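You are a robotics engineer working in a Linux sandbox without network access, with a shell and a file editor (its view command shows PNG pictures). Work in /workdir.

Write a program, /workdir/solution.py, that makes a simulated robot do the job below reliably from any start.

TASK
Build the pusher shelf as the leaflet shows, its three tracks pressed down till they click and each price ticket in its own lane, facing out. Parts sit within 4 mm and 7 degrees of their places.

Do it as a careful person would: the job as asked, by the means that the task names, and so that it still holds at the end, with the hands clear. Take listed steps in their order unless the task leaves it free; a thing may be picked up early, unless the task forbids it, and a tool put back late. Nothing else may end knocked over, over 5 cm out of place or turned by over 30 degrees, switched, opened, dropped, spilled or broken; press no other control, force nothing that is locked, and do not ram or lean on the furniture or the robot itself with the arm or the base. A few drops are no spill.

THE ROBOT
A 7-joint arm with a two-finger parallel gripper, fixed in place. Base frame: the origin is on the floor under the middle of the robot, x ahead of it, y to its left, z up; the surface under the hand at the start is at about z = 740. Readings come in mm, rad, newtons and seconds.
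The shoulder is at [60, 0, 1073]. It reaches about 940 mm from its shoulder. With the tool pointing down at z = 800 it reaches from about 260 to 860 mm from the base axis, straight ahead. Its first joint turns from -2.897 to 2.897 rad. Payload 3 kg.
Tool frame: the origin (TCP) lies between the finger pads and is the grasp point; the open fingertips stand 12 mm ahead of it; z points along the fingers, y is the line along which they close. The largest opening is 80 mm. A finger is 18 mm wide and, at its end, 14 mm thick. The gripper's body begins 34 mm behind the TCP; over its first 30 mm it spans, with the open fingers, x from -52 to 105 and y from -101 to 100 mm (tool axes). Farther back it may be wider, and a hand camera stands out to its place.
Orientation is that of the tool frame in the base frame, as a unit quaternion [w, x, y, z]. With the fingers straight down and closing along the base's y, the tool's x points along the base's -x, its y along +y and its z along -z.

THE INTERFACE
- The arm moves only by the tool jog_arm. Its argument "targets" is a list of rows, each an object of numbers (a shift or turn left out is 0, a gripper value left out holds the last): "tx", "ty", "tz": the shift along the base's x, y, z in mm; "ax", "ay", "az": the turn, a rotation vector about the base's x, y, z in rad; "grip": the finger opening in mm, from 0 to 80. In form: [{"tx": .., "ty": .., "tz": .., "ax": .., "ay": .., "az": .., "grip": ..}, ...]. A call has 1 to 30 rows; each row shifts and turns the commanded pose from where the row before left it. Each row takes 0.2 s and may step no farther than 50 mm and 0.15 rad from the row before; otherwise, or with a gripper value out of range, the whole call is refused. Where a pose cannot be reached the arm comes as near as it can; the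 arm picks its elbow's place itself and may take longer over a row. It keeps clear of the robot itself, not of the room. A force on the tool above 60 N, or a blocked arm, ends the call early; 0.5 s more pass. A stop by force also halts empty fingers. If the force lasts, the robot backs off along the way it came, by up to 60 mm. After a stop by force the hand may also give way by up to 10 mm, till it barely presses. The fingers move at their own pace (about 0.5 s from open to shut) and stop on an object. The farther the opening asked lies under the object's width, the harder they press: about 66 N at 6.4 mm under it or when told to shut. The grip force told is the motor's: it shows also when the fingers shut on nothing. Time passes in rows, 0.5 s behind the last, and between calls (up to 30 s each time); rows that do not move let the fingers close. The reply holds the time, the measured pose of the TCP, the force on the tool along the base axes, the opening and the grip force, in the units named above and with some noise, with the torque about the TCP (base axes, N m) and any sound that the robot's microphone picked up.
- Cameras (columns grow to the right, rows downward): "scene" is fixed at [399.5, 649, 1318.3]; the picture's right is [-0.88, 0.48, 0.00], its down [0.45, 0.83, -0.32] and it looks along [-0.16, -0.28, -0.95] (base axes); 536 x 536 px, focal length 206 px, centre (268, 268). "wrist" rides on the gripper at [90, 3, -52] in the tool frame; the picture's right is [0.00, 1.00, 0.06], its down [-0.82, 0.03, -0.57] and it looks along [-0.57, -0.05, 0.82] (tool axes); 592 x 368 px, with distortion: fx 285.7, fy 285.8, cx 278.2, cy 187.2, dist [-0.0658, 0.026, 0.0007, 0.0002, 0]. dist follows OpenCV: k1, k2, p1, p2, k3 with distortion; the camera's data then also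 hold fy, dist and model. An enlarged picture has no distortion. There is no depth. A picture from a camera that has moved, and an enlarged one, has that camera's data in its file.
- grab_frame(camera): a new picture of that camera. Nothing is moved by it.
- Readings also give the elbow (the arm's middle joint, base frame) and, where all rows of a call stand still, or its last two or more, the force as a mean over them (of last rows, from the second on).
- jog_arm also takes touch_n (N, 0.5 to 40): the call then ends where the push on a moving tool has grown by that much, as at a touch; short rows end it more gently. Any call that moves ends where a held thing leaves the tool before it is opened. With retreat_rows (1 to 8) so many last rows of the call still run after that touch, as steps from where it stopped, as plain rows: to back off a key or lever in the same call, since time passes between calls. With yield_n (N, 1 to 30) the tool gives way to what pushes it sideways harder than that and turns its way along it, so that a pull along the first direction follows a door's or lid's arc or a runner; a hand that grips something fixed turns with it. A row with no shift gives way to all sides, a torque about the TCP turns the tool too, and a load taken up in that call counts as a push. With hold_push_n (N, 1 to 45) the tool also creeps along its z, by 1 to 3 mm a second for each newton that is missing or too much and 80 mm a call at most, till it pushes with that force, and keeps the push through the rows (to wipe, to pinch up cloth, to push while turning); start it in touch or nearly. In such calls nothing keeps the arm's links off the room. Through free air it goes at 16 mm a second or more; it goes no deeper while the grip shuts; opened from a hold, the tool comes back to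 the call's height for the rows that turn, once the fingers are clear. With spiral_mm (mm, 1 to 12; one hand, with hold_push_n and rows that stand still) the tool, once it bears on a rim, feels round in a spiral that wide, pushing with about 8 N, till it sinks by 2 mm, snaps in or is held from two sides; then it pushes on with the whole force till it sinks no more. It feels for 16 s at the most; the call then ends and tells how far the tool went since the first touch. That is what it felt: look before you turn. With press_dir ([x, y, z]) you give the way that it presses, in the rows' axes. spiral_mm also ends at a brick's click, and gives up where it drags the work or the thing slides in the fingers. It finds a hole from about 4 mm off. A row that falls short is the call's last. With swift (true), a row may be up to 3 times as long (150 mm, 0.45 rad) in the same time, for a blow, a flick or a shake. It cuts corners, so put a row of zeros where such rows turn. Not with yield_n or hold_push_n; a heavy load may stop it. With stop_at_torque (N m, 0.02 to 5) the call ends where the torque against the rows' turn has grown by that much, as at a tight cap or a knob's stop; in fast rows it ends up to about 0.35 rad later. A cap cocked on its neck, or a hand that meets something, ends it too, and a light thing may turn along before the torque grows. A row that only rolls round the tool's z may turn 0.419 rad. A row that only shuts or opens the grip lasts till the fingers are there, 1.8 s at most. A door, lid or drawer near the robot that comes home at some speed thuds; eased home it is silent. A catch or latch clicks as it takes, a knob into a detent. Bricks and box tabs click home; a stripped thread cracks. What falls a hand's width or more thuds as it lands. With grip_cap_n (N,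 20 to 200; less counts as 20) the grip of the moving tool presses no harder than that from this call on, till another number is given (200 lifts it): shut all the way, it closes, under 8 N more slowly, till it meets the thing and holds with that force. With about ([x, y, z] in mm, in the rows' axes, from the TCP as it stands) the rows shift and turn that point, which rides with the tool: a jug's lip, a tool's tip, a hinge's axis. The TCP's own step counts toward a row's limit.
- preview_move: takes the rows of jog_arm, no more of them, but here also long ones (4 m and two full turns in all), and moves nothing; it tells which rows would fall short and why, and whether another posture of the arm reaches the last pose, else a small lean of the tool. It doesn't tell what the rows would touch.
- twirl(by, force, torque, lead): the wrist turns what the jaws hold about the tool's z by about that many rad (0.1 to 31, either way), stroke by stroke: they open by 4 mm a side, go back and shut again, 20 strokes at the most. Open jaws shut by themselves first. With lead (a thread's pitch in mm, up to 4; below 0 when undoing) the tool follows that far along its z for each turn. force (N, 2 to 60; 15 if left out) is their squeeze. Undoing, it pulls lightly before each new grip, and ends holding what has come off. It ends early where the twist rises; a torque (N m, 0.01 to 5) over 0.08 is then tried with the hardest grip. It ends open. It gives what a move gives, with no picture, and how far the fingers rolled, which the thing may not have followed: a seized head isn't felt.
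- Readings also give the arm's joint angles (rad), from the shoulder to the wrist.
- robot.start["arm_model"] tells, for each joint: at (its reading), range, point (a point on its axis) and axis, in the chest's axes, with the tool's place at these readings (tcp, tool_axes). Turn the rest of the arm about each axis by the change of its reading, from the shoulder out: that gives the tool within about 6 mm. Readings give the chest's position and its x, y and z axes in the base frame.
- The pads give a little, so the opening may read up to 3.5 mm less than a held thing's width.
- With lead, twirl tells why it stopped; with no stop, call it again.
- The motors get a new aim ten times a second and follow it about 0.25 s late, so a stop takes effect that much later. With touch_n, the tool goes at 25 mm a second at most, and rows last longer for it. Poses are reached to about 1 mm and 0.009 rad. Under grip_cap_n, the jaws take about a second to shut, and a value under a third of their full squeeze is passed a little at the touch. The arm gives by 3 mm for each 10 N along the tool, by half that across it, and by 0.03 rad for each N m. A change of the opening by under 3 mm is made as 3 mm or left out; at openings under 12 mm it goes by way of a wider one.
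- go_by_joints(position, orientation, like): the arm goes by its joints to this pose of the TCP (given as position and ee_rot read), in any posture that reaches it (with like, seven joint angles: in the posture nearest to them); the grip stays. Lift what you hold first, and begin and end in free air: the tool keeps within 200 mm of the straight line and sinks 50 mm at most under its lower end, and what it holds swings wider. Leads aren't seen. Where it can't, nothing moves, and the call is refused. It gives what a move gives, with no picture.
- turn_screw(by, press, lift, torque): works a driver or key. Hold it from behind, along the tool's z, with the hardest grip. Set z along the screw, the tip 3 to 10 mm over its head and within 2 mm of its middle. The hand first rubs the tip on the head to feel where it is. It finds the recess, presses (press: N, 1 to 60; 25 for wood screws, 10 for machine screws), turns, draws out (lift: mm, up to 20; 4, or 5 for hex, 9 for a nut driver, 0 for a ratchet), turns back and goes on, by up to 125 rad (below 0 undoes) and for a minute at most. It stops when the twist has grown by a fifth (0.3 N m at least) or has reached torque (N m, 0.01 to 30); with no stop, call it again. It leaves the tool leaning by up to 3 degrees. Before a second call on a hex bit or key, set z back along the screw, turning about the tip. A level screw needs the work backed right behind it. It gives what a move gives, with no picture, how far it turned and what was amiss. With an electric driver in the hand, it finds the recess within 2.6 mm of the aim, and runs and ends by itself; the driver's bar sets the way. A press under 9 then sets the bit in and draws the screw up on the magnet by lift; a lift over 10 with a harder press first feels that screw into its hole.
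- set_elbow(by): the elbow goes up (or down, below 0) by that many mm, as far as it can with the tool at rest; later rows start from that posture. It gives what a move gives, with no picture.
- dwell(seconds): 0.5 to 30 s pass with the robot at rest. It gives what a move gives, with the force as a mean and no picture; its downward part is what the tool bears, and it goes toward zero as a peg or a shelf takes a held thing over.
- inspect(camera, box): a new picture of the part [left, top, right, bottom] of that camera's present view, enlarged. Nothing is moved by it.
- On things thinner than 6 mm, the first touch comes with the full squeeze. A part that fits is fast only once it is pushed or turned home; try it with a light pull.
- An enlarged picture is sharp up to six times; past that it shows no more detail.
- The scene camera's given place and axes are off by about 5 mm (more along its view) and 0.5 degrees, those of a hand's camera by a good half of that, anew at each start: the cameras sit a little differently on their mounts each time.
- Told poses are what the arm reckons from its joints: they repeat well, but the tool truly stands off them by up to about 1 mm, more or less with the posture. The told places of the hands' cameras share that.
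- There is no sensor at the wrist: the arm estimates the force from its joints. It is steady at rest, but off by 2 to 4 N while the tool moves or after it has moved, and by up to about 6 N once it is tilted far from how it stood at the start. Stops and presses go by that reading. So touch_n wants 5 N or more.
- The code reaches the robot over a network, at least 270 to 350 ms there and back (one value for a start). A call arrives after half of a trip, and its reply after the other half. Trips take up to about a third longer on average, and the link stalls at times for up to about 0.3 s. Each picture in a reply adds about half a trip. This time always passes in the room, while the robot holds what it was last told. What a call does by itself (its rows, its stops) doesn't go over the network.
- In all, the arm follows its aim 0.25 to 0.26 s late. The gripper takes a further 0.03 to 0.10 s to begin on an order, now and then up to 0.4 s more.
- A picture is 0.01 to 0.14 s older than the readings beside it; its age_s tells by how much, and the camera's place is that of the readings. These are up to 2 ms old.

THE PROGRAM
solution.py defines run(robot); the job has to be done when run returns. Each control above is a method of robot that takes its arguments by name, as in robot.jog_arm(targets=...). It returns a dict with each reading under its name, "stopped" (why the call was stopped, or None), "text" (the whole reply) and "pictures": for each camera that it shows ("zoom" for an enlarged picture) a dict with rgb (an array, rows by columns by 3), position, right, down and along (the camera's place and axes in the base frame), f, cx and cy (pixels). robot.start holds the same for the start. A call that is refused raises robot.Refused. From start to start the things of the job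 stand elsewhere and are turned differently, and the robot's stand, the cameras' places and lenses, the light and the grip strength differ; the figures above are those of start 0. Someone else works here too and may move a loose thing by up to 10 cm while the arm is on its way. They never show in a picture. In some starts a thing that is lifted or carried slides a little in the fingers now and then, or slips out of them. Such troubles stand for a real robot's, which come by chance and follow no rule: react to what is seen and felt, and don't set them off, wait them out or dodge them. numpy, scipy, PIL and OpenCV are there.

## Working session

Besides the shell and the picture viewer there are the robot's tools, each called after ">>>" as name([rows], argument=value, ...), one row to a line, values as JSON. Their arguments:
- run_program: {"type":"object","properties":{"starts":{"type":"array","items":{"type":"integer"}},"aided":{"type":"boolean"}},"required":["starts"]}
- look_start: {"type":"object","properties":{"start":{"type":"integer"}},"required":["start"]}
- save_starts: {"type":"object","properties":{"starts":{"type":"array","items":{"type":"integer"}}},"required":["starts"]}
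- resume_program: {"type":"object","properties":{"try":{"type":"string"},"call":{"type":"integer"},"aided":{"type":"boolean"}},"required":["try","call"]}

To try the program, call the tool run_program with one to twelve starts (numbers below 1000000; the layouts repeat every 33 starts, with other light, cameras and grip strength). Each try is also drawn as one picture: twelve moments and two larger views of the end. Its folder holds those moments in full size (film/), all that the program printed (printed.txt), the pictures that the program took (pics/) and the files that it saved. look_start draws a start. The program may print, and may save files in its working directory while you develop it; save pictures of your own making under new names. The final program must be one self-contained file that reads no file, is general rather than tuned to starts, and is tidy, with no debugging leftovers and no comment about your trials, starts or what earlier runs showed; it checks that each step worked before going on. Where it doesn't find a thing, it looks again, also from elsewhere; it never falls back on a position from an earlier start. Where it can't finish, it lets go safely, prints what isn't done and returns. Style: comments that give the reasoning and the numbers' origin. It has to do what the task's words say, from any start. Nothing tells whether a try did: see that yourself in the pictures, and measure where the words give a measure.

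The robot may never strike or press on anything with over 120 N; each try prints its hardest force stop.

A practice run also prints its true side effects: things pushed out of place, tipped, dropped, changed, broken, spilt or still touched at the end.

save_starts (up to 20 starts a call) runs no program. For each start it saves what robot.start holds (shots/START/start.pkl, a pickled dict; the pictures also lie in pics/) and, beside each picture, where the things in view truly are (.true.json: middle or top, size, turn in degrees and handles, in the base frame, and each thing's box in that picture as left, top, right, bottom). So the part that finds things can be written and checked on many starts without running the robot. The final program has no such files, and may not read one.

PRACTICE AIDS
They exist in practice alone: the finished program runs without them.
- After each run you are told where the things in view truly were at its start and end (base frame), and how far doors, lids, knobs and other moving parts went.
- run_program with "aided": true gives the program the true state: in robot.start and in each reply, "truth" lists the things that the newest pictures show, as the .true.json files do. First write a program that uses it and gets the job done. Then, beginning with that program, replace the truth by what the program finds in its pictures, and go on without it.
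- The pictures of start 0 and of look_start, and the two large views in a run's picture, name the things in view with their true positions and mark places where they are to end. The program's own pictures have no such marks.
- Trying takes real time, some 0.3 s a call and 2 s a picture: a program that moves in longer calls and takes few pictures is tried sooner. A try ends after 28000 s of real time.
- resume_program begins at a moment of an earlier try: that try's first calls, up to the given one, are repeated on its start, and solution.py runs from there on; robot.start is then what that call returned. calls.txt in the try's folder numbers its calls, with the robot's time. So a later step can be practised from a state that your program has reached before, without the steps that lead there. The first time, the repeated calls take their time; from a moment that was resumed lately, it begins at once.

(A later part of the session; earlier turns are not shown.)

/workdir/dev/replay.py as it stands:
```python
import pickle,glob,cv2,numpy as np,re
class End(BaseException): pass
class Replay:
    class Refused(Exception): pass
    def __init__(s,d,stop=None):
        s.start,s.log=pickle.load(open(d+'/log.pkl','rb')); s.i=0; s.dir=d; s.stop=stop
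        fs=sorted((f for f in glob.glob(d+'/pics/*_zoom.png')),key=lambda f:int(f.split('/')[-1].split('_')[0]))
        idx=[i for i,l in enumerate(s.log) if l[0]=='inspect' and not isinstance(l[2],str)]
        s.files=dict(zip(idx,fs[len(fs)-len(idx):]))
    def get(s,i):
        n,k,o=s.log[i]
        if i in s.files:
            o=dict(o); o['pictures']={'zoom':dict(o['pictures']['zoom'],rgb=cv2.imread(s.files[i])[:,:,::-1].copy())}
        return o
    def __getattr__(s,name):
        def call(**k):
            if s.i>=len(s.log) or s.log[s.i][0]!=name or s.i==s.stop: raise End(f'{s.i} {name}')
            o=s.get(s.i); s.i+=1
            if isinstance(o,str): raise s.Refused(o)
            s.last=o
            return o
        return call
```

```bash
cd /workdir; cat src/f_plan.py src/g_move.py
```

```text
# ----------------------------------------------------------------------------
# What is known to be on the table
# ----------------------------------------------------------------------------

class Part:
    def __init__(self, kind, shape, T, colour=""):
        self.kind, self.shape, self.pose = kind, shape, T
        self.colour = colour    # of a ticket
        self.place = None       # the number of its place on the pan, once it has been seen to sit there
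        self.clicked = False
        self.tried = []         # the legs of its way so far
        self.dragged = []       # where it has lain before a drag, and where that was to take it

    @property
    def body(self):
        return self.shape, self.pose

    @property
    def centre(self):
        return carry(self.pose, self.shape.centre)

    def __str__(self):
        return f"{self.colour} {self.kind}".strip()


class Bench:
    def __init__(self, pan, scale):
        self.set_kit(pan, scale)
        self.parts = []
        self.fixtures = {"leaflet": [], "rack": [], "holder": []}
        self.homes = {kind: [] for kind in PLACES}     # how parts sat in the slots that they came in

    def set_kit(self, pan, scale):
        self.pan, self.scale = pan, scale
        self.table = pan[2, 3] - scale * PAN_HEIGHT
        self.pan_shape = pan_shape(scale)
        self.shapes = {kind: Shape(solids, scale) for kind, solids in SOLIDS.items()}

    def of_kind(self, kind):
        return [part for part in self.parts if part.kind == kind]

    def on(self, T, x, y, z):
        """A frame within the pan or a fixture, given in the kit's measures."""
        return T @ pose(self.scale * np.array([x, y, z]))

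    def place(self, kind, number):
        return self.on(self.pan, *PLACES[kind][number])

    def slots(self, kind):
        fixture, places = SLOTS[kind]
        return [self.on(T, x, 0, SEAT) for _, T in self.fixtures[fixture] for x in places]

    def in_slot(self, part):
        """Whether a part stands in a slot, be it one that it came in or one that it is meant for."""
        slots = self.slots(part.kind) + [self.place(part.kind, number) for number in range(len(PLACES[part.kind]))]
        return angle(part.pose[:3, 2], Z) < LEAN + 3 and min(apart(part.pose, T)[0] for T in slots) < 6

    def move_pan(self, seen):
        T = pose((*seen[:2, 3], self.pan[2, 3])) @ turn(Z, heading(seen[:, 0]))
        for part in self.parts:
            if part.place is not None:
                part.pose = T @ inv(self.pan) @ part.pose
        self.pan = T

    def bodies(self, but=None):
        return [(self.pan_shape, self.pan), *itertools.chain(*self.fixtures.values()),
                *(part.body for part in self.parts if part is not but)]

    def room(self, body, but=None, enough=30.0):
        """How far a body is from the table and from all that stands on it."""
        enough = min(enough, carry(body[1], body[0].corners)[:, 2].min() - self.table)
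        for other in self.bodies(but):
            if enough > -4:
                enough = gap(body, other, enough)
        return enough


# ----------------------------------------------------------------------------
# Grasps, and planning how a part gets to its place
# ----------------------------------------------------------------------------

PAD = 3.0       # the middle of the pads lies so far ahead of the TCP
WAY_OUT = 48.0  # the fingers' length: so far from a part they are clear of it


class Grasp:
    """A tool pose in a part's frame, the width held there, how far the pads reach over the part, and its cost."""

    def __init__(self, T, width, depth, cost=0.0):
        self.pose, self.width, self.depth, self.cost = T, width, depth, cost

    @property
    def opening(self):
        """4 mm of play each side; under 12 mm the jaws would go by way of a wider opening."""
        return min(max(self.width + 8, 14), 80)


@functools.lru_cache(None)
def grasps_for(kind, scale):
    """All ways to hold a part.

    The tool may lean about the line along which it closes without tilting the
    part. That extends its reach, and turns a part that lies on its side upright:
    it leans 45 degrees one way to take it, and 45 the other way to set it down.
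    """
    grasps = []

    def add(on_face, pointing, closing, width, depth, cost, leans=(12, 24, 36, 45, 54)):
        """Come in through a face of the part, till the pads' foremost corner is `depth` past it."""
        for lean, side in itertools.product([0, *leans, *np.negative(leans)], (1, -1)):
            corner = 9 * (abs(np.cos(np.radians(lean))) + abs(np.sin(np.radians(lean))))
            pad = scale * np.array(on_face, float) + (depth - corner) * pointing
            y, z = side * closing, turn(closing, lean)[:3, :3] @ pointing
            # The pads' rounded corners squeeze a thin edge out.
            risk = abs(lean) * max(8 - depth, 0) / 15
            grasps.append(Grasp(pose(pad - PAD * z, np.column_stack([np.cross(y, z), y, z])), scale * width, depth, cost + risk))

    top = SOLIDS[kind][0][:, 2].max()
    if kind == "track":
        for y in (0, 20, -20, 40, -40, -60, -85):
            # Between the rails the fingertips can reach below the bar, over a rail they can't.
            add((0, y, top), -Z, X, 28, scale * top + 4, abs(y) / 50)
            add((0, y, top), -Z, X, 28, scale * top - 2, abs(y) / 50 + 1)
        add((0, SOCKET_Y, SOCKET_TOP), -Z, X, 28, 19, 1.5)
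        # Only the socket and the pegs can be held along the track, as it takes to roll it over.
        for x in (0, 6, -6):
            add((x, SOCKET_Y, SOCKET_TOP), -Z, Y, 19.2, scale * (SOCKET_TOP - BAR_TOP) - 1.5, 2 + abs(x) / 20,
                (10, 20, 30, 38, 45, 52, 60, 75, 90))
        for side in (1, -1):
            add((0, 75 * side, -TAB), Z, Y, 24, scale * TAB - 1.5, 2)
            add((0, 30 * side, 0), Z, X, 28, scale * top, 1)
            for y in (0, 42, -45):
                add((14 * side, y, top / 2), -side * X, Z, top, 19, abs(y) / 50)
                add((14 * side, y, top / 2), -side * X, Z, top, 13, abs(y) / 50 + 1)
            add((14 * side, -75, (top - TAB) / 2), -side * X, Z, top + TAB, 21, 2)
            add((14 * side, 73, (SOCKET_TOP - TAB) / 2), -side * X, Z, SOCKET_TOP + TAB, 21, 2)
    elif kind == "divider":
        # Its top falls by 0.21 to the rear, so its weight acts 10 mm ahead of its middle.
        for y in (-10, -35, 15, -60, 40, -85, 85):
            add((0, y, min(top, top - 0.21 * (y + 60))), -Z, X, 4, 21, abs(y + 10) / 30)
        add((0, 30, 0), Z, X, 4, 19, 2)
        # Lying flat it can only be taken from edge to edge, where it is low enough for the jaws.
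        for y, side, depth in itertools.product((-20, 15, 45, 75), (1, -1), (4 * scale - 1, 11)):
            low, high = -TAB * (y == 75), top - 0.21 * (y + 55)
            add((2 * side, y, (low + high) / 2), -side * X, unit(Z + 0.1 * Y), high - low, depth, 5 - depth / 4 + abs(y) / 25,
                (12, 24, 30, 36, 45, 54) if depth == 11 else (12,))
        # A tab has parallel edges, and serves better to lift it off the table.
        for y, side in itertools.product((75, -75), (1, -1)):
            add((2 * side, y, -11.5), -side * X, Y, 24, 4 * scale - 1, 3.5 + y / 75, (12,))
    else:
        width, thickness, _ = np.ptp(SOLIDS[kind][0], axis=0)
        # Held by its narrow sides, under the rounded corners, a plate faces the hand's camera.
        add((0, 0, top), -Z, X, width, {"paddle": 28, "stop": 25, "ticket": 20}[kind], 0)
        add((0, 0, top), -Z, Y, thickness, 16, 3)
        add((0, 0, 0), Z, X, width, 18, 2)
        for side in (1, -1):
            # Over a flat top the hand can lean by 31 degrees to its camera's side, and by 49 to the other.
            for depth, z in itertools.product(scale * thickness + np.array([-1, 8]), (0.2 * top, 0.5 * top, 0.72 * top)):
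                add((0, side * thickness / 2, z), -side * Y, X, width, depth, 2.5 - depth / 8 + abs(z / top - 0.6), (12, 23, 29, 41, 45, 48, 55))
            for x in (0, 12, -12):
                add((x, side * thickness / 2, (top - TAB) / 2), -side * Y, Z, top + TAB, scale * thickness - 1, 3, (12, 24))
            add((side * width / 2, 0, top / 2), -side * X, Y, thickness, 18, 3)
            add((side * width / 2, 0, (top - TAB) / 2), -side * X, Z, top + TAB, 32, 3)
    return [grasp for grasp in grasps if grasp.width < 76]


# A pose in which a part can be put down: its cost, and whether it goes into a slot there.
Station = collections.namedtuple("Station", "pose cost slotted")
# One move of a part: the grasp, the tool's pose and opening to take it, and where it goes.
Leg = collections.namedtuple("Leg", "grasp tool opening station")


def laid(shape, T, point):
    """The pose with T's axes that has the shape's centre over the point, and its lowest corner level with it."""
    x, y, _ = carry(T, shape.centre)
    return pose(point - np.array([x, y, carry(T, shape.corners)[:, 2].min()])) @ T


def righted(T, up):
    """The pose turned about the middle of its tabs till the direction `up` is vertical."""
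    return turn(np.cross(up, Z), angle(up, Z), carry(T, -TAB / 2 * Z)) @ T


def levelled(tool, share):
    """The tool pose with that share of the tilt of its closing line taken out, and the angle of that."""
    degrees = share * (90 - angle(tool[:3, 1], Z))
    return turn(np.cross(Z, tool[:3, 1]), degrees, carry(tool, PAD * Z)) @ tool, abs(degrees)


class Planner:
    LEG_COST = 6.0      # as much as leaning the tool by 52 degrees at both ends
    MOST_TILT = 68.0    # beyond this the wrist is too near the table

    def __init__(self, arm, bench):
        self.arm, self.bench = arm, bench

    def arm_room(self, joints, but=None):
        """How far the wrist and forearm, taken as balls of 55 mm, are from everything."""
        tool, points, axes = self.arm.kinematics.forward(joints)
        elbow, wrist = points[3], points[5]
        balls = np.array([carry(tool, -207 * Z), wrist + 60 * axes[5], wrist - 60 * axes[5], *np.linspace(wrist, elbow, 6)])
        rooms = [shape.distance(carry(inv(T), balls)).min() for shape, T in self.bench.bodies(but)]
        return min(*rooms, balls[:, 2].min() - self.bench.table) - 55

    def strain(self, part, T, tool, opening):
        """What it costs to have the hand round the part at pose T; infinite where it can't be.

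        Nothing on the table overhangs, so where the hand has room it can also
        come straight down and go straight up.
        """
        kinematics = self.arm.kinematics
        finger_room = self.bench.room((fingers(round(opening)), shift(z=1.5) @ tool), part, 5)     # the last of the way is felt
        if finger_room < 0.3:
            return np.inf
        hand_room = self.bench.room((self.arm.hand, tool), part, gap((self.arm.hand, tool), (part.shape, T), 12))
        joints = kinematics.solve(tool) if hand_room > 2.5 else None
        drawn_back = shift(z=70) @ tool @ shift(z=-WAY_OUT * on_end(part.kind, T))
        if joints is None or self.arm_room(joints, part) < 8 or kinematics.solve(drawn_back, joints) is None:
            return np.inf
        # Rows don't lead the arm into a posture with its shoulder or its forearm twisted far round.
        wrung = max(abs(joints[2]) - 0.5, 0) + max(abs(joints[4]) - 1.5, 0)
        slack = min((joints - kinematics.low).min(), (kinematics.high - joints).min())
        return (5 - finger_room) / 4 + (12 - hand_room) / 4 + 8 * max(0, 0.25 - slack) + 20 * wrung

    def stands(self):
        """Poses of a divider on its tall end, leaning on a fitted one, with a track to catch its foot.

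        Only there are its faces and its edges both upright, so only there can
        the grasp change from the one to the other.
        """
        bench = self.bench
        props = [part.pose for part in bench.of_kind("divider") if part.place is not None]
        for prop, yaw, facing in itertools.product(props, (90, -90), (90, -90)):
            # The track is 28 mm from the prop, which makes a lean of 15 degrees.
            foot = bench.on(bench.on(prop, 0, -75, 0.3) @ turn(Z, yaw), 0, -24, 0)
            if abs(carry(inv(bench.pan), foot[:3, 3])[0]) < bench.scale * DIVIDER_LINES[-1]:
                yield bench.on(foot @ turn(X, -13) @ turn(Z, facing) @ turn(X, 90), 0, 105, -33)

    def rests(self, part):
        """Stations at which a part can be put down, to take it anew."""
        bench, shape, kind = self.bench, part.shape, part.kind
        lies = {"track": [turn(Y, 90), turn(Y, -90), turn(Y, 0), turn(X, 4) @ turn(Y, 180)],
                "divider": [turn(Y, 90), turn(Y, -90)]}.get(kind, [turn(X, 90), turn(X, -90)])
        rack, supports = bench.fixtures["rack"][0][1], []
        if kind in ("track", "divider"):
            # They bridge both rails; pegs stand on the flats between the slots.
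            supports += [bench.on(rack, x, 0, SEAT) for x in (182, 238)]
            supports += [bench.on(bench.pan, x, MIDWAY, 0) for x in (-107, -61, -23, 23, 61, 107) if kind == "track"]
            yaws = (0, 180, 25, -25, 155, -155)
        else:
            # Plates lie on a single rail or bar, where the fingers reach past them.
            supports += [bench.on(rack, x, y, SEAT) for x in (50, 150, 250) for y in (-75, 75)]
            supports += [bench.on(track.pose, 0, -40, BAR_TOP) for track in bench.of_kind("track") if kind == "paddle"]
            yaws = range(0, 360, 30)
        stations = [Station(laid(shape, T @ turn(Z, yaw) @ lie, T[:3, 3]), 1, False)
                    for T in supports for yaw in yaws for lie in lies if yaw % 180 == 0 or abs(lie[2, 2]) < 0.5]
        if kind == "divider":
            # One that stands is never laid down, as it is so hard to raise.
            stations = [] if bench.in_slot(part) else stations + [Station(T, 3, False) for T in self.stands()]
        return stations + [Station(T @ turn(Z, yaw), 0.5, True) for T in bench.homes[kind] for yaw in (0, 180)]

    def is_free(self, part, station):
        """Whether the part has room there; on a flat top it needs some to spare."""
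        if station.slotted:
            return self.bench.room((part.shape.bare, shift(z=3) @ station.pose), part, 1) > -1
        return self.bench.room((part.shape, shift(z=7) @ station.pose), part, 6) > (0.5 if on_end(part.kind, station.pose) else 5)

    def next_leg(self, part, goals):
        """The first leg of the part's cheapest way to one of the goals, or None.

        A table holds what it costs to have the hand at each station with each
        grasp. It starts from hopeful guesses, and only the entries on the way
        that looks cheapest are worked out, until that way stands.
        """
        grasps = grasps_for(part.kind, self.bench.scale)
        # The first rows are the part where it is. If it leans, the jaws may also come
        # in more level and wider open, and right it as they shut.
        shares = (0, 0.5, 1)
        stations = [Station(part.pose, 0, False)] * len(shares) + goals + self.rests(part)
< truncated lines 282-387 >
...d and the parts
# ----------------------------------------------------------------------------

class Dropped(Trouble):
    """The fingers have lost their hold on the part."""


class Mover:
    def __init__(self, arm, bench):
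        self.arm, self.bench = arm, bench
        self.planner = Planner(arm, bench)
        self.load = None        # the part in the fingers,
        self.held = None        # its pose in the tool frame,
        self.taken = None       # and the opening, that pose, and the camera's fit of it, when it was taken

    def room(self, tool, enough):
        bodies = [(self.arm.hand, tool), (fingers(round(self.arm.opening)), tool)]
        if self.load:
            bodies.append((self.load.shape, tool @ self.held))
        for body in reversed(bodies):
            enough = self.bench.room(body, self.load, enough)
        return enough

    def in_free_air(self, joints):
        return self.room(self.arm.kinematics.forward(joints)[0], 26) > 25 and self.planner.arm_room(joints, self.load) > 15

    def stops_before(self, joints):
        """The postures by way of which the arm swings through free air to the given one, or None."""
        now = self.arm.joints
        # A twisted shoulder dips the hand as it unwinds, unless the upper arm stands upright and the hand is held high.
        uprights = [np.array([q[0], 0, q[2], 2, 0, np.pi - 2, q[6]]) for q in (now, joints) if abs(q[2]) > 0.6]
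        for stops in ([], uprights):
            ends = [now, *stops, joints]
            if all(self.in_free_air(q) for a, b in zip(ends, ends[1:]) for q in np.linspace(a, b, 14)[1:]):
                return stops
        return None

    def travel(self, T, like=None):
        """Rise as high as the way needs, swing over by the joints, and come straight down to a pose."""
        arm, kinematics = self.arm, self.arm.kinematics
        posture = kinematics.solve(T, like)
        for height in self.bench.table + np.arange(160, 401, 40):
            start, end = (shift(z=max(height - P[2, 3], 0)) @ P for P in (arm.tool, T))
            if start[2, 3] > arm.tool[2, 3] + 3:
                arm.glide(start)
            joints = kinematics.solve(end, posture)
            if joints is not None and (stops := self.stops_before(joints)) is not None:
                for stop in stops:
                    arm.swing(kinematics.forward(stop)[0], stop)
                arm.swing(end, joints)
                if end[2, 3] > T[2, 3]:
                    arm.glide(T, 15)
                if apart(arm.tool, T)[0] > 8:
                    raise Trouble("the arm fell short")
                return
        raise Trouble("the arm has no free way")

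    def way_out(self, part, tool, opening):
        """The pose from which the open jaws come on a part: above it, unless the part itself is in that way."""
        up = unit(Z - tool[2, 1] * tool[:3, 1])
        free = all(gap((shape, pose(WAY_OUT * share * up) @ tool), part.body, 1) > 0
                   for share in (0.25, 0.5, 0.75, 1) for shape in (fingers(round(opening) + 4), self.arm.hand))
        return pose(WAY_OUT * (up if free and not on_end(part.kind, part.pose) else -tool[:3, 2])) @ tool

    def widest(self, part, tool, opening):
        """The opening with as much more play as the part's neighbours leave room for."""
        for wider in np.minimum(opening + np.array([14, 7]), 80):
            if self.bench.room((fingers(round(wider)), shift(z=4) @ tool), part, 4) > 3:
                return wider
        return opening

    def take(self, part, leg):
        arm, grasp = self.arm, leg.grasp
        opening = self.widest(part, leg.tool, leg.opening)
        above = self.way_out(part, leg.tool, opening)
        arm.grip(opening)
        self.travel(above)
        # A thin part that lies flat offers so little that the fingertips go on till they touch down beside it.
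        if arm.glide(pose(8 * unit(above[:3, 3] - leg.tool[:3, 3])) @ leg.tool, 5, touch_n=12):
            arm.glide(shift(z=-3.5 if grasp.depth < 9 else 0) @ leg.tool, 2, touch_n=9)
        short = arm.tool[2, 3] - leg.tool[2, 3]
        arrived = short < 4 and apart(arm.tool, leg.tool)[0] < 6
        if arrived:
            arm.grip(0)
        debug("take", short=short, off=tw(leg.tool, arm.tool), w=grasp.width, opening=arm.opening)  # DEBUG
        # The pads give by up to 3.5 mm; a part that leans may jam across its corners.
        if not arrived or not max(grasp.width - 5, 1) < arm.opening < (grasp.width + leg.opening) / 2 + 2:
            arm.grip(opening)
            arm.glide(above, 10)
            raise Trouble("the fingers missed it" if arrived else "something is in the fingers' way")
        slip = inv(arm.tool) @ leg.tool
        # The jaws centre the part, and square it up unless they hold only two narrow sides.
        x, _, z, *spin = twist_between(np.eye(4), slip)
        slip = from_twist(np.r_[x, 0, z, spin * (Y if grasp.width < 40 else np.ones(3))])
        self.load, self.held = part, slip @ inv(grasp.pose)
        view = self.picture_of_load()
        self.taken = arm.opening, self.held, self.fit_load(view, self.held, 1.5, 1.5)
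        debug("A", view=view, T=arm.tool @ self.taken[2].pose, q=self.taken[2].quality, d=tw(self.held, self.taken[2].pose))  # DEBUG
        # Out of a slot slowly, lest the part binds and takes its holder along.
        self.go([shift(z=18) @ arm.tool], 4)

    def picture_of_load(self):
        corners = carry(self.arm.tool @ self.held, self.load.shape.corners)
        return self.arm.picture(np.vstack([corners + offset for offset in box(10, 10, 10)]))

    def fit_load(self, view, held, mm, degrees):
        """The part's pose in the tool frame. It can only have slid and turned between the pads."""
        tool = self.arm.tool
        others = self.bench.bodies(self.load)
        seen = fit(self.load.shape, tool @ held, [view], (mm, 0.5, mm, 0.4, degrees, 0.4), others, tool @ shift(z=PAD))
        return seen._replace(pose=inv(tool) @ seen.pose)

    def check_slide(self):
        """Compare the part's picture with the one from when it was taken, so that the camera's errors cancel."""
        _, held, seen = self.taken
        view = self.picture_of_load()
        still = self.fit_load(view, seen.pose, 0.4, 0.4)
        slid = best_fit(self.fit_load(view, seen.pose, *spread) for spread in ((2, 3), (4, 8)))
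        # So near the camera a fit reaches only some mm, and a longer slide has to be searched for.
        for x, z, degrees in sorted(itertools.product((0, -7, 7), range(-6, 19, 6), range(-24, 25, 6)), key=norm):
            if slid.quality < seen.quality - 0.12:
                guess = shift(x, 0, z) @ turn(Y, degrees, PAD * Z) @ seen.pose
                slid = best_fit([slid, self.fit_load(view, self.fit_load(view, guess, 3, 3).pose, 1.5, 1.5)])
        self.held = (slid if slid.quality > still.quality + 0.1 else seen).pose @ inv(seen.pose) @ held
        debug("B", view=view, T=self.arm.tool @ slid.pose, T0=self.arm.tool @ seen.pose, q0=still.quality, q=slid.quality, d=tw(seen.pose, slid.pose))  # DEBUG

    def check_grip(self):
        arm, width = self.arm, self.taken[0]
        self.load.pose = arm.tool @ self.held
        if arm.opening < max(width / 2, width - 8) or "left the tool" in arm.stopped:
            # The fingers may have caught it again by a thinner place: then it has still to be set down.
            arm.grip(0)
            if arm.opening > 1.5:
                raise Dropped("it slipped in the fingers")
            self.load = None
            raise Dropped("it slipped out of the fingers")

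    def go(self, poses, step, **options):
        free = self.arm.follow(poses, step, **options)
        self.check_grip()
        return free

    def detour(self, T):
        """Poses by which a part comes to T. On the pan that is from the side and in front of what is fitted
        already, so that it needn't go over tall parts, nor over lanes that the hand can't reach into."""
        bench = self.bench
        (start, _, _), (x, y, _) = carry(inv(bench.pan), [self.load.centre, T[:3, 3]]) / bench.scale
        aisle = {"divider": -45, "stop": -122, "ticket": TICKET_RAIL}.get(self.load.kind)
        if aisle is None or max(abs(x), abs(y)) > PAN_HALF_WIDTH or T[2, 2] < 0.9 or abs(start - x) < 40:
            return [T]
        return [pose(bench.scale * bench.pan[:3, :3] @ (via - x, aisle - y, 0)) @ T for via in (np.clip(start, -205, 205), x)] + [T]

    def haul(self, T):
        """Carry the part to above the pose T, low all the way: what slips from there falls gently and stays near.
        Tells whether it got there."""
        arm, kinematics, shape = self.arm, self.arm.kinematics, self.load.shape
        centre = carry(self.held, shape.centre)
        stops = [P @ inv(self.held) for P in self.detour(T)]
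        last = kinematics.solve(stops[-1])
        postures = [kinematics.solve(shift(z=30) @ P, last) for P in stops[:-1]] + [last]
        way, joints = [arm.tool], arm.joints
        for stop, posture in zip(stops, postures):
            if posture is not None:
                ends = carry(way[-1], centre), carry(stop, centre)
                # The tool turns as it does when all joints turn evenly, which is the way round that they allow.
                count = int((norm(ends[1] - ends[0]) + 150 * norm((posture - joints)[4:])) / 20) + 2
                for point, between in list(zip(np.linspace(*ends, count), np.linspace(joints, posture, count)))[1:-1]:
                    way.append(pose(point, kinematics.forward(between)[0][:3, :3]) @ pose(-centre))
                way.append(stop)
                joints = posture
        # Room for the arm's cutting of corners, and for the part's tipping by 10 degrees in the fingers.
        margin, heights = 10 + 0.17 * shape.radius, [arm.tool[2, 3]]
        for P in way:
            heights.append(heights[-1] - 20)
            while (lack := margin - self.room(shift(z=heights[-1] - P[2, 3]) @ P, margin)) > 0:
                heights[-1] += max(lack, 4)
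        # Be up a step early and stay a step late, bridge short dips, and climb no steeper than 45 degrees.
        heights = grey_closing(maximum_filter1d(heights[1:], 3), 5)
        climb = 20 * np.arange(len(way))
        heights = np.maximum.accumulate((heights - climb)[::-1])[::-1] + climb
        way = [shift(z=height - P[2, 3]) @ P for P, height in zip(way, heights)]
        debug("haul", n=len(way), top=max(heights) - self.bench.table)  # DEBUG
        self.go(way, 35)
        if max(apart(arm.tool, way[-1])) > 4:
            debug("short", d=tw(way[-1], arm.tool), q=arm.joints, want=last, why=arm.stopped)  # DEBUG
            # The elbow has taken a place from which the tool doesn't get there.
            with contextlib.suppress(Trouble):
                self.travel(way[-1], last)
            self.check_grip()
        return max(apart(arm.tool, way[-1])) <= 4

    def settle(self, station):
        """Loosen the grip and take it anew: a part that had turned in it drops in, or else stands level on its tabs."""
        arm, (_, held, seen) = self.arm, self.taken
        arm.grip(max(arm.opening + 6, 12))
        arm.grip(0)
        self.check_grip()
        view = self.picture_of_load()
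        ways = [inv(arm.tool) @ shift(z=height) @ station.pose for height in (0, self.bench.scale * TAB)]
        # Across the jaws it is where it was before.
        ways = [shift(y=carry(held, self.load.shape.centre)[1] - carry(way, self.load.shape.centre)[1]) @ way for way in ways]
        qualities = [self.fit_load(view, seen.pose @ inv(held) @ way, 1, 0.5).quality for way in ways]
        self.held = ways[np.argmax(qualities)]
        debug("B", view=view, T=arm.tool @ ways[0], T0=arm.tool @ ways[1], settle=qualities)  # DEBUG

    def lower(self, station):
        """Set the part down from above its station. Tells whether it got there."""
        arm, tab = self.arm, self.bench.scale * TAB

        def over(height):
            return shift(z=height) @ station.pose @ inv(self.held)

        def lack():
            return arm.tool[2, 3] - over(0)[2, 3]

        # The force reading wanders by some N and chamfers rub: under 12 and 18 N there are false stops.
        self.go([over(max(lack(), tab + 5)), over(tab + 5)], 5, touch_n=12)
        if not station.slotted:
            self.go([over(-3)], 1.5, touch_n=9)
            return lack() < 20
        for spiral in (5, 8):
            self.go([over(tab + 4)], 5, touch_n=12)
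            self.go([over(-3)], 1.5, touch_n=18)
            debug("lower", d=tw(station.pose, self.load.pose))  # DEBUG
            # The camera sees a divider edge on, and can't tell whether one of its ends has sunk.
            if self.load.kind == "divider" and 4 < lack() < tab + 14:
                self.settle(station)
            if 4 < lack() < tab + 4:
                arm.feel_for_slot(spiral)
                self.check_grip()
                debug("spiral", d=tw(station.pose, self.load.pose), why=arm.stopped[16:60])  # DEBUG
            if lack() < 6.5:
                return True
        return False

    def let_go(self):
        arm, part = self.arm, self.load
        opening = self.widest(part, arm.tool, min(max(arm.opening + 8, 14), 80))
        arm.grip(opening)
        self.load = None
        arm.glide(self.way_out(part, arm.tool, opening), 8)

    def set_down_here(self):
        """Lower what is held until it touches something, and leave it there."""
        if self.load:
            self.arm.glide(shift(z=self.bench.table - self.arm.tool[2, 3]) @ self.arm.tool, 4, touch_n=10)
            self.load.pose = self.arm.tool @ self.held
            self.let_go()

    def move(self, part, leg):
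        """Take a part to the leg's station, or else back to where it was."""
        origin = Station(leg.tool @ inv(leg.grasp.pose), 0, self.bench.in_slot(part))
        try:
            self.take(part, leg)
            for station in (leg.station, origin):
                if self.haul(station.pose):
                    self.check_slide()
                    if self.lower(station):
                        self.let_go()
                        return
                    self.go([shift(z=15) @ self.arm.tool], 5)
        finally:
            self.set_down_here()

    def drag(self, part, tool, way):
        """Put the shut fingertips on a part and draw it along: the pads grip it better than what it lies on."""
        arm = self.arm
        arm.grip(0)
        self.travel(shift(z=30) @ tool)
        arm.glide(shift(z=-10) @ tool, 3, touch_n=9)
        # From the touch, 2.5 mm deeper make about 8 N.
        pressed = shift(z=-2.5) @ arm.tool
        debug("drag", z=arm.tool[2, 3] - tool[2, 3], by=way)  # DEBUG
        arm.glide(pressed, 2)
        arm.glide(pose(way) @ pressed, 5, touch_n=20)
        part.pose = arm.tool @ inv(pressed) @ part.pose
        arm.glide(shift(z=40) @ arm.tool, 10)
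```

```bash
cd /workdir; cat dev/ep.py | head -50; cat dev/why.py; ls runs/024_start233; tail -30 runs/024_start233/ev.txt | cut -c1-260; sed -n 205,240p runs/024_start233/calls.txt | cut -c1-200
```

```text
# compact story of each part that gave trouble
import sys,glob,pickle,numpy as np
for a in sys.argv[1:]:
  for d in sorted(glob.glob('runs/%03d_start%s'%(int(a.split(':')[0]),a.split(':')[1] if ':' in a else '*'))):
    try: ev=pickle.load(open(d+'/ev.pkl','rb'))
    except FileNotFoundError: continue
    print('==',d); line=[]; bad=False
    def where(e):
        T=np.linalg.inv(e['pan'])@e['found'][0]; n=T[2,0 if e['kind'] in('track','divider') else 1]
        return '(%.0f,%.0f,%.0f|%.0f)'%(*T[:3,3],np.degrees(np.arccos(min(abs(n),1))))
    for n,e in enumerate(ev+[dict(name='placed',end=1)]):
        k=e['name']; s=None
        if k=='hunt': s=f'{n}H{e["kind"][:3]}'+(where(e) if e['found'] else '-'); bad=True
        elif k=='locate' and (bad or not e['found']): s=f'{n}L'+(where(e) if e['found'] else '-') if not e['found'] or np.linalg.norm(e['d'])>4 else None
        elif k=='plan': s=f'{n}[{e["way"]}]'; bad|=e['way'] is None
        elif k=='take': s='t%.0f/%.0f'%(e['short'],e['opening'])
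        elif k=='lower': s='lo%.0f'%e['d'][2]
        elif k=='spiral': s='sp%.0f'%e['d'][2]; bad|=e['d'][2]>5
        elif k=='B' and 'settle' in e: s=f'{n}settle%.2f/%.2f'%tuple(e['settle']); bad=True
        elif k=='B' and e['q']>e['q0']+.1 and abs(e['d']).max()>3.5: s=f'{n}slid'+str(e['d'].round().astype(int).tolist()).replace(' ','')
        elif k=='drag': s='DRAG%.0f'%np.linalg.norm(e['by'])
        elif k in('TROUBLE','FORCE','short','INJECT'): s='!'+(e['what'][4:16] if k=='TROUBLE' else k); bad=True
        elif k=='stock' and n>20: s='STOCK'
        elif k=='click' and not e['ok']: s='NOCLICK'; bad=True
        elif k=='pan' and (abs(e['d']).max()>4 or e['q']<.45): s=f'pan{e["q"]:.2f}{e["d"].round()}'; bad=True
        elif k=='placed':
            if bad: print(' ',' '.join(line)[:int(__import__("os").environ.get("W",520))],'END' if 'end' in e else 'OK')
            line=[]; bad=False
        if s and not (('None' in s or 'hand has' in s) and sum('None' in x for x in line[-4:])>1): line.append(s)
from lg import *
import os
for a in sys.argv[1:]:
    if ':' in a: L=Log(a); continue
    e=L.ev[int(a)]; b=Builder(L); B=b.bench=L.bench(e); arm=L.arm(e); pl=Planner(arm,B); C=why(pl); p=L.part(B,e)
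    o=[x for x in L.ev if x['name']=='order'][-1]; b.lanes=[list(TICKET_COLOURS)[c] for c in o['best'][1]]
    t=time.time(); leg=pl.next_leg(p,[Station(T,0,True) for _,T in b.goals(p)])
    print(a,p,carry(inv(B.pan),p.centre),leg and wayd(pl),dict(C),'%.1fs'%(time.time()-t))
    if not leg:
        t=time.time(); d=pl.next_drag(p); print('  drag',d and (angle(d[0][:3,2],-Z).round(),d[1]@B.pan[:3,:3]),'%.1fs'%(time.time()-t))
    elif '-q' in os.environ.get('O',''):
        for w in pl.way: print('   ',arm.kinematics.solve(w[3]),w[3][:3,3])
calls.txt
ev.pkl
ev.txt
film
film.png
log.pkl
pics
printed.txt
solution.py
290@720 found ticket c=()
291@726 found ticket c=()
292@726 found ticket c=()
293@732 found ticket c=()
294@732 found ticket c=()
295@738 found ticket c=()
296@738 found ticket c=()
297@744 found ticket c=()
298@744 found ticket c=()
299@750 found ticket c=()
300@750 found ticket c=()
301@756 found ticket c=()
302@756 found ticket c=()
303@762 found ticket c=()
304@762 found ticket c=()
305@768 found ticket c=()
306@768 found ticket c=()
307@774 found ticket c=()
308@774 found ticket c=()
309@780 found ticket c=()
310@780 found ticket c=()
311@786 found ticket c=()
312@786 found ticket c=()
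313@792 found ticket c=()
314@792 found ticket c=()
315@798 found ticket c=()
316@798 found ticket c=()
317@804 found ticket c=()
318@804 found ticket c=()
319@804 stock scale=95 mount=[-3.2 1.7 1.1 -0.4 -0.0 -0.1]
205 435.3 s go_by_joints
206 435.6 s inspect
207 438.1 s go_by_joints
208 438.4 s inspect
209 441.8 s go_by_joints
210 442.1 s inspect
211 445.3 s go_by_joints
212 445.7 s inspect
213 450.4 s go_by_joints
214 450.7 s inspect
215 454.0 s go_by_joints
216 454.3 s inspect
217 456.2 s jog_arm
218 458.3 s go_by_joints
219 459.9 s jog_arm
220 462.5 s jog_arm
221 464.3 s jog_arm
222 466.0 s jog_arm
223 466.3 s inspect
224 468.3 s jog_arm
225 475.3 s jog_arm
226 477.1 s jog_arm
227 477.4 s inspect
228 479.3 s jog_arm
229 480.3 s jog_arm
230 483.7 s jog_arm
231 484.9 s jog_arm
232 487.2 s jog_arm
233 488.2 s jog_arm
234 493.2 s go_by_joints
235 493.5 s inspect
236 495.9 s go_by_joints
237 496.2 s inspect
238 499.8 s go_by_joints
239 500.0 s inspect
240 503.4 s go_by_joints
```

```bash
cd /workdir; sed -n 270,383p src/f_plan.py; cat src/i_build.py
```

```text
    def next_leg(self, part, goals):
        """The first leg of the part's cheapest way to one of the goals, or None.

        A table holds what it costs to have the hand at each station with each
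        grasp. It starts from hopeful guesses, and only the entries on the way
        that looks cheapest are worked out, until that way stands.
        """
        grasps = grasps_for(part.kind, self.bench.scale)
        # The first rows are the part where it is. If it leans, the jaws may also come
        # in more level and wider open, and right it as they shut.
        shares = (0, 0.5, 1)
        stations = [Station(part.pose, 0, False)] * len(shares) + goals + self.rests(part)
        first_goal, first_rest = len(shares), len(shares) + len(goals)
        tools = np.array([station.pose for station in stations])[:, None] @ [grasp.pose for grasp in grasps]
        askew = np.zeros(tools.shape[:2])
        for (row, share), column in itertools.product(enumerate(shares), range(len(grasps))):
            tools[row, column], askew[row, column] = levelled(tools[row, column], share)
        openings = [grasp.opening for grasp in grasps] + 30 * np.tan(np.radians(np.minimum(askew, 80)))
        tilts = np.degrees(np.arccos(np.clip(-tools[..., 2, 2], -1, 1)))
        lowest = (tools[..., 2, :3] @ self.arm.hand.corners.T).min(-1) + tools[..., 2, 3]
        costs = (tilts / 30) ** 2 + 3 * (askew > 1) + askew / 8
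        costs[(tilts > self.MOST_TILT) | (askew > 52) | (openings > 80) | (lowest < self.bench.table + 2)] = np.inf
        grasp_costs = self.LEG_COST + np.array([grasp.cost for grasp in grasps])
        station_costs = np.array([station.cost for station in stations], float)
        # What has been tried before and led here is less likely to work than it seemed.
        for leg in part.tried:
            costs[:first_goal] += 3 * (norm(tools[:first_goal, :, :3, 3] - leg.tool[:3, 3]) < 6) * (
                abs(tools[:first_goal, :, :3, 1] @ leg.tool[:3, 1]) > 0.9) * (tools[:first_goal, :, :3, 2] @ leg.tool[:3, 2] > 0.99)
            station_costs[first_rest:] += [2 * (max(apart(leg.station.pose, rest.pose)) < 10) for rest in stations[first_rest:]]
        checked = np.zeros(costs.shape, bool)
        while True:
            way = cheapest_way(costs, grasp_costs, station_costs, first_goal, first_rest)
            if not way:
                return None
            unchecked = [entry for entry in way if not checked[entry]]
            if not unchecked:
                self.way = [(r, stations[r], grasps[c], tools[r, c], costs[r, c]) for r, c in way]  # DEBUG
                return Leg(grasps[way[0][1]], tools[way[0]], openings[way[0]], stations[way[1][0]])
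            for row, column in sorted(unchecked):
                if row >= first_goal and not checked[row].any() and not self.is_free(part, stations[row]):
                    costs[row] = np.inf
                    break
                checked[row, column] = True
                costs[row, column] += self.strain(part, stations[row].pose, tools[row, column], openings[row, column])
                if costs[row, column] == np.inf:
                    break

    def drags(self, part):
        """(cost, way) for the level ways along which a part can slide to where the jaws get round it."""
        bench, shape = self.bench, part.shape
        # The table is known to reach as far as the things on it stand.
        edges = ConvexHull(np.vstack([carry(T, other.corners)[:, :2] for other, T in bench.bodies(part)] + [part.centre[:2]])).equations
        face = max([*part.pose[:3, :3].T, *-part.pose[:3, :3].T], key=lambda axis: axis[2])
        flat = righted(part.pose, face)
        lengthwise = heading(part.pose[:3, :3] @ SLOT_AXES[part.kind])
        # One that is caught under something may stay so, as long as it gets no worse.
        caught = bench.room((shape, shift(z=2.5) @ part.pose), part, 0)
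        for degrees in range(0, 360, 30):
            for length in range(10, 131, 10):
                way = length * turn(Z, lengthwise + degrees)[:3, 0]
                T, (x, y, _) = pose(way) @ part.pose, part.centre + way
                if bench.room((shape, shift(z=2.5) @ T), part, 0) < caught - 1 or max(edges @ (x, y, 1)) > 25:
                    break
                if length in (20, 50, 90, 130):
                    fallen = laid(shape, flat, (x, y, bench.table))
                    T = fallen if bench.room((shape, shift(z=1) @ fallen), part, 0) > -0.5 else T
                    grasps = (grasp for grasp in grasps_for(part.kind, bench.scale) if angle((T @ grasp.pose)[:3, 2], -Z) < 28)
                    strains = (self.strain(part, T, T @ grasp.pose, min(grasp.opening + 8, 84)) for grasp in grasps)
                    # The more grasps there are, the less it matters how it comes to lie.
                    count = len(list(itertools.islice(filter(np.isfinite, strains), 8)))
                    if count:
                        yield length / 30 + 4 / count + 4 * sum(norm(part.centre + way - spot) < 20 for spot in part.dragged), way

    def next_drag(self, part):
        """The pose of the shut fingers on a part that can't be grasped, and the way to draw it; or None."""
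        middle, ways, tools = part.shape.centre, self.drags(part), []
        if self.bench.in_slot(part):
            # Dividers that lean together in the rack are drawn upright by the low end of their top edge.
            middle, up = part.shape.scale * np.array([0, 65, 53]), part.pose[:3, 2]
            ways = [(0, -80 * up * (1, 1, 0))] if part.kind == "divider" and angle(up, Z) > 5 else []
        for along in (0, 0.4, -0.4):
            spot = carry(part.pose, middle + along * part.shape.radius * SLOT_AXES[part.kind])
            for yaw, lean in itertools.product(range(0, 360, 30), (0, 18, -18, -35)):
                tool = pose(spot) @ turn(Z, heading(self.bench.pan[:, 0]) + yaw) @ turn(Y, -lean) @ shift(z=12) @ DOWN
                while gap((fingers(0), tool), part.body, 1) < 0:
                    tool = shift(z=1.5) @ tool
                if (strain := self.strain(part, part.pose, tool, 0)) < np.inf:
                    tools.append((strain + 4 * abs(along) + abs(lean) / 15, tool))
        tools.sort(key=lambda entry: entry[0])
        for _, way in sorted(ways if tools else [], key=lambda entry: entry[0]):
            for _, tool in tools:
                steps = map(pose, np.linspace(way, 0 * way, int(norm(way) / 15), endpoint=False))
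                if all(self.strain(part, step @ part.pose, step @ tool, 0) < np.inf for step in steps):
                    return tool, way
        return None


def cheapest_way(costs, grasp_costs, station_costs, first_goal, first_rest):
    """The (station, grasp) entries at which a part is taken and put down in turn, in four legs at most."""
    to_go = np.full(len(costs), np.inf)
    to_go[first_goal:first_rest] = station_costs[first_goal:first_rest]
    steps = []
    for _ in range(4):
        putting = costs + to_go[:, None]
        taking = costs + putting.min(0) + grasp_costs
        to_go[first_rest:] = taking[first_rest:].min(1) + station_costs[first_rest:]
        steps.append((taking, putting))
    row, way = taking[:first_goal].min(1).argmin(), []
    while taking[row].min() < np.inf and not first_goal <= row < first_rest:
        taking, putting = steps.pop()
        column = taking[row].argmin()
        way += [(row, column), (putting[:, column].argmin(), column)]
        row = way[-1][0]
    return way


# ----------------------------------------------------------------------------
# The job
# ----------------------------------------------------------------------------

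class Builder:
    TURNS = 9       # for each part of a step: a fallen divider may take four legs, and may fall again

    def __init__(self, robot):
        self.arm = Arm(robot)
        # Until the pan is measured, all that is known is about how high the table is.
        self.bench = Bench(shift(600, 0, 740 + PAN_HEIGHT), 1.0)
        self.mover = Mover(self.arm, self.bench)
        self.planner = self.mover.planner
        self.scout = Scout(self.mover)
        self.scene = View(robot.start["pictures"]["scene"], np.eye(4))
        self.lanes = []     # the tickets' colours, from left to right
        self.setbacks = collections.Counter()
        self.pan_in_doubt = False

    def distance_out(self, part):
        return norm(part.centre - self.bench.pan[:3, 3])

    def open_places(self, part):
        """The places that the part may take. They are filled from the far side, so that none is reached over."""
        taken = [other.place for other in self.bench.of_kind(part.kind)]
        numbers = [self.lanes.index(part.colour)] if part.kind == "ticket" else range(len(PLACES[part.kind]))
        store = np.mean([T[:3, 3] for T in self.bench.slots(part.kind) or [part.pose]], 0)
        return sorted((number for number in numbers if number not in taken),
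                      key=lambda number: -norm(self.bench.place(part.kind, number)[:3, 3] - store))

    def goals(self, part):
        """(number, pose) for each way in which the part would sit right."""
        yaws = (0, 180) if part.kind in ("paddle", "stop") else (0,)
        return [(number, self.bench.place(part.kind, number) @ turn(Z, yaw)) for number in self.open_places(part) for yaw in yaws]

    def urgency(self, part):
        """The order within a step; the least goes first."""
        if part.kind == "track":
            # Those that lie about go first, from the top down, while the rails are free to turn them on.
            return self.distance_out(part) if self.bench.in_slot(part) else -part.centre[2]
        if part.kind == "ticket":
            return self.lanes.index(part.colour) * np.sign(carry(inv(self.bench.pan), part.centre)[0])
        return self.distance_out(part)

    def check_pan(self):
        if self.pan_in_doubt:
            self.scout.check_pan()
            self.pan_in_doubt = False

    def check_place(self, part):
        """Look at a part, and note its place if it sits in one."""
        self.check_pan()
        self.scout.locate(part)
        for number, T in self.goals(part):
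            # Their rounded edges make the plates seem a mm lower than they sit.
            seeming = part.shape.centre - Z * (part.kind != "track")
            distance, degrees = apart(T @ pose(seeming), part.pose @ pose(part.shape.centre))
            # The task allows 4 mm and 7 degrees; the rest is for the error of measuring. A click settles it.
            # A lean of 5 degrees alone puts a divider's middle 4 mm off, so the first tries aim for less.
            if (distance < 3.2 and degrees < min(3 + len(part.tried) / 2, 5.5)) or (part.clicked and distance < 8):
                debug("placed", d=tw(T, part.pose))  # DEBUG
                part.place, part.pose = number, T
        return part.place is not None

    def click(self, track):
        """Press a track down with the shut fingers, harder and harder, until it is heard to click."""
        arm, before = self.arm, self.arm.snaps
        for y, depth in ((0, 17), (0, 20), (-50, 20), (40, 20), (0, 24)):
            if not track.clicked:
                tools = [self.bench.on(track.pose, 0, y, BAR_TOP) @ shift(z=12) @ turn(Z, yaw) @ DOWN for yaw in (90, 0, 180, -90)]
                tool = min(tools, key=lambda T: self.planner.strain(track, track.pose, T, 0))
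                arm.grip(0)
                self.mover.travel(shift(z=20) @ tool)
                for force in (15, 28, 40):
                    if arm.snaps == before:
                        arm.glide(shift(z=-20) @ tool, 1.5, touch_n=force)
                if arm.snaps == before:
                    # Over 40 N it goes by depth: the arm gives by 3 mm for each 10 N, and stops by itself at 60 N.
                    arm.glide(shift(z=-depth) @ arm.tool, 1.5)
                track.clicked = arm.snaps > before
                debug("click", ok=track.clicked, z=arm.tool[2, 3] - tool[2, 3])  # DEBUG
                arm.glide(shift(z=45) @ tool, 10)

    def advance(self, part):
        """Bring a part one leg nearer to its place."""
        bench, planner, seated = self.bench, self.planner, self.bench.in_slot(part)
        if seated and not part.tried and self.distance_out(part) > bench.scale * 160:
            bench.homes[part.kind].append(righted(part.pose, part.pose[:3, 2]))
        places = self.open_places(part)
        leg = planner.next_leg(part, [Station(T, 4 * places.index(number), True) for number, T in self.goals(part)])
        waits = seated or any(norm(carry(rest.pose, part.shape.centre) - part.centre) < 10 for rest in planner.rests(part))
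        if not leg and not waits:
            # With no way to its place for now, it is at least put out of the others' way.
            leg = planner.next_leg(part, planner.rests(part))
        debug("plan", part=str(part), way=leg and self.planner.way, T=part.pose)  # DEBUG
        before = self.arm.snaps
        if leg:
            part.tried.append(leg)
            self.pan_in_doubt = True
            try:
                self.mover.move(part, leg)
            except Dropped as trouble:
                print(f"{part}: {trouble}")
                self.check_pan()
                part.pose = self.scout.hunt(part)
        elif self.setbacks[part] and (drag := planner.next_drag(part)):
            part.dragged += [part.centre, part.centre + drag[1]]
            self.pan_in_doubt = True
            self.mover.drag(part, *drag)
        else:
            raise Trouble("the hand has no way to bring it to its place")
        part.clicked = part.kind == "track" and self.arm.snaps > before

    def fit_all(self, kind):
        """One step of the leaflet. A part that gives trouble waits till the others have made room."""
        waits, turns = collections.Counter(), self.TURNS * len(PLACES[kind])
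        while turns > 0 and (loose := [part for part in self.bench.of_kind(kind) if part.place is None]):
            part = min(loose, key=lambda part: (waits[part], self.urgency(part)))
            try:
                while not self.check_place(part) and turns > 0:
                    turns -= 1
                    self.advance(part)
                if kind == "track" and part.place is not None:
                    self.click(part)
                if kind == "divider":
                    # A fallen divider needs one that is fitted to lean on; any more only fence it in.
                    waits.clear()
            except Trouble as trouble:
                print(f"{part}: {trouble}")
                debug("TROUBLE", what=str(trouble))  # DEBUG
                self.setbacks[part] += 1
                waits[part] += 1
                turns -= 1
                if isinstance(trouble, Missing):
                    turns -= 3
                    self.scout.take_stock()

    def unfitted(self, kind):
        return len(PLACES[kind]) - sum(part.place is not None for part in self.bench.of_kind(kind))

    def undone(self):
        """What is left to do, in words."""
        silent = [track for track in self.bench.of_kind("track") if track.place is not None and not track.clicked]
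        return ([f"track {track.place + 1} not heard to click" for track in silent]
                + [f"{self.unfitted(kind)} {kind}(s) not fitted" for kind in PLACES if self.unfitted(kind)])

    def build(self):
        scout = self.scout
        scout.find_pan(self.scene)
        scout.find_leaflet()
        self.lanes = scout.read_leaflet()
        print("The leaflet has the tickets, from the left:", ", ".join(self.lanes))
        scout.take_stock()
        for step, kind in enumerate(PLACES, 1):
            self.fit_all(kind)
            # Before the next step, go over all the work so far. What lay hidden may show now that the rest is gone.
            self.check_pan()
            scout.check_fitted()
            if scout.lacking(kind):
                scout.take_stock()
            for earlier in list(PLACES)[:step]:
                self.fit_all(earlier)
                if self.unfitted(earlier):
                    raise Trouble(f"the {earlier}s couldn't all be fitted")


def run(robot):
    builder = Builder(robot)
    debug("builder", builder=builder)  # DEBUG
    try:
        builder.build()
    except (Trouble, robot.Refused) as trouble:
        print("Stopped:", trouble)
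    arm = builder.arm
    arm.glide(shift(z=max(builder.bench.table + 220 - arm.tool[2, 3], 0)) @ arm.tool)
    left = builder.undone()
    print("Not done: " + "; ".join(left) if left else "The shelf is built.")
```

```bash
cd /workdir; cat dev/lg.py | head -60; sed -n 215,234p runs/024_start233/ev.txt | cut -c1-230; cat runs/024_start233/printed.txt | head; ls runs/024_start233/film runs/024_start233/pics | head -30
```

```text
import sys,pickle,glob,collections,time,numpy as np; sys.path.insert(0,'dev')
import core as S
from core import *
from replay import Replay
from viz import *
np.set_printoptions(precision=1,suppress=True,linewidth=190)
def tw(A,B): return twist_between(np.eye(4),inv(A)@B)*[1,1,1,57.3,57.3,57.3]
class Log:
    def __init__(s,d):
        if '/' not in d: a,b=d.split(':'); d=f'runs/{int(a):03d}_start{b}'
        s.dir=d; s.R=Replay(d); s.log=s.R.log; s.start=s.R.start; s.ev=pickle.load(open(d+'/ev.pkl','rb')); s.mount=s.ev[-1]['mount']; s.light=1
        e=[e for e in s.ev if e['name']=='leaflet'][0]; g=[e for e in s.ev if e['name']=='guess'][-1]
        s.light=light_on(e['pan'],e['scale'],[s.view(i) for i in range(g['i'],e['i']) if s.log[i][0]=='inspect'][:8])
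    def reply(s,i):
        i=min(i,len(s.log)-1)
        while isinstance(s.log[i][2],str) or 'position' not in s.log[i][2]: i-=1
        return s.log[i][2]
    def tool(s,i): r=s.reply(i); return tool_pose(r),r['gripper_width']
    def view(s,i):
        T,w=s.tool(i)
        return View(s.R.get(i)['pictures']['zoom'],s.mount,[(fingers(round(w)),T)],s.light)
    def views(s,e): return [s.view(i) for i in e['views']]
    def bench(s,e):
        B=Bench(e['pan'],e['scale']); B.homes=e['homes']
        for k,T,c,pl in e['parts']: B.parts.append(Part(k,B.shapes[k],T,c)); B.parts[-1].place=pl
        B.fixtures={k:[(Shape(SOLIDS[k],sc),T) for sc,T in v] for k,v in e['fixtures'].items()}
        return B
    def part(s,B,e):
        c=e['spot'] if 'spot' in e else e.get('prior',e.get('T'))[:3,3]
        return min([p for p in B.parts if p.kind==(e.get('kind') or e['load'] or e['part'].split()[-1])],key=lambda p:norm(((p.centre if 'spot' in e else p.pose[:3,3])-c)[:2]))
    def arm(s,e): a=Arm(s); a.note(s.reply(e['i']-1)); return a
def wayd(pl): return ' '.join('%s%.0f:%.0f>%.0f(%.0f)'%('~' if 0<a[0]<3 else '',a[2].width,angle(a[3][:3,2],-Z),angle(b[3][:3,2],-Z),a[4]+b[4]) for a,b in zip(pl.way[::2],pl.way[1::2]))
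def why(pl):
    C=collections.Counter(); orig=Planner.strain
    def strain(part,T,tool,opening):
        r=orig(pl,part,T,tool,opening); K=pl.arm.kinematics; B=pl.bench
        w='start' if T is part.pose else 'flat' if abs(T[2,2])<.5 and (part.kind!='divider' or abs(T[2,1])<.5) else 'stand' if abs(T[2,2])<.5 else 'pan' if norm(T[:3,3]-B.pan[:3,3])<175 else 'slot'
        if r<np.inf: y='ok'
        elif B.room((fingers(round(opening)),tool),part,5)<.3: y='fing'
        elif gap((pl.arm.hand,tool),(part.shape,T),3)<2: y='self'
        elif B.room((pl.arm.hand,tool),part,12)<2.5: y='hand'
        elif K.solve(tool) is None: y='ik'
        elif pl.arm_room(K.solve(tool),part)<8: y='arm'
        else: y='lift'
        C[w+'-'+y]+=1; return r
    pl.strain=strain; return C
214@541 placed d=[-0.1 0.9 -1.0 0.0 -0.1 0.8]
215@545 locate kind=ticket c=((14.26,0.27)) d=[0.1 -1.5 -0.1]
216@545 ticket colour=red vote=-0.58
217@545 plan part=red ticket way=8:0>0s(0) 55:0>0s(0)
218@551 take short=0.42 off=[0.1 1.1 -0.5 0.2 0.2 -0.2] w=7.59 opening=6.70
219@552 A q=0.90 d=[0.6 -0.5 0.5 -0.1 -0.0 0.1]
220@553 haul n=12 top=76
221@555 B q0=0.88 q=0.94 d=[1.7 0.1 -0.3 -0.0 -1.1 0.0]
222@558 lower d=[-0.2 -0.6 0.6 0.2 0.1 0.2]
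223@566 pan q=0.66 d=[-0.2 0.5 -0.0 0.2] sweep=False
224@570 locate kind=ticket c=((13.11,0.25)) d=[-0.5 -0.2 -0.4]
225@570 ticket colour=red vote=0.59
226@570 plan part=red ticket way=55:1>0s(0)
227@576 take short=0.96 off=[-0.0 -0.1 -0.1 -0.0 0.0 0.1] w=55 opening=55
228@577 A q=0.94 d=[-0.3 -1.8 0.9 -1.0 -0.0 -0.0]
229@578 haul n=53 top=111
230@586 pan q=0.61 d=[0.3 -0.5 -0.1 -0.2] sweep=False
231@592 hunt kind=ticket c=()
232@600 hunt kind=ticket c=()
233@600 TROUBLE what=it is out of sight
The leaflet has the tickets, from the left: red, blue, green
red ticket: the hand has no way to bring it to its place
red ticket: it slipped out of the fingers
red ticket: it is out of sight
Stopped: the tickets couldn't all be fitted
Not done: 1 ticket(s) not fitted
real 1379 cpu 188
runs/024_start233/film:
00_0s.png
01_38s.png
02_124s.png
03_177s.png
04_291s.png
05_403s.png
06_621s.png
07_855s.png
08_1060s.png
09_1243s.png
10_1535s.png
11_1795s.png

runs/024_start233/pics:
000_scene.json
000_scene.png
000_wrist.json
000_wrist.png
003_zoom.json
003_zoom.png
006_zoom.json
006_zoom.png
008_zoom.json
008_zoom.png
011_zoom.json
011_zoom.png
013_zoom.json
013_zoom.png
016_zoom.json
```

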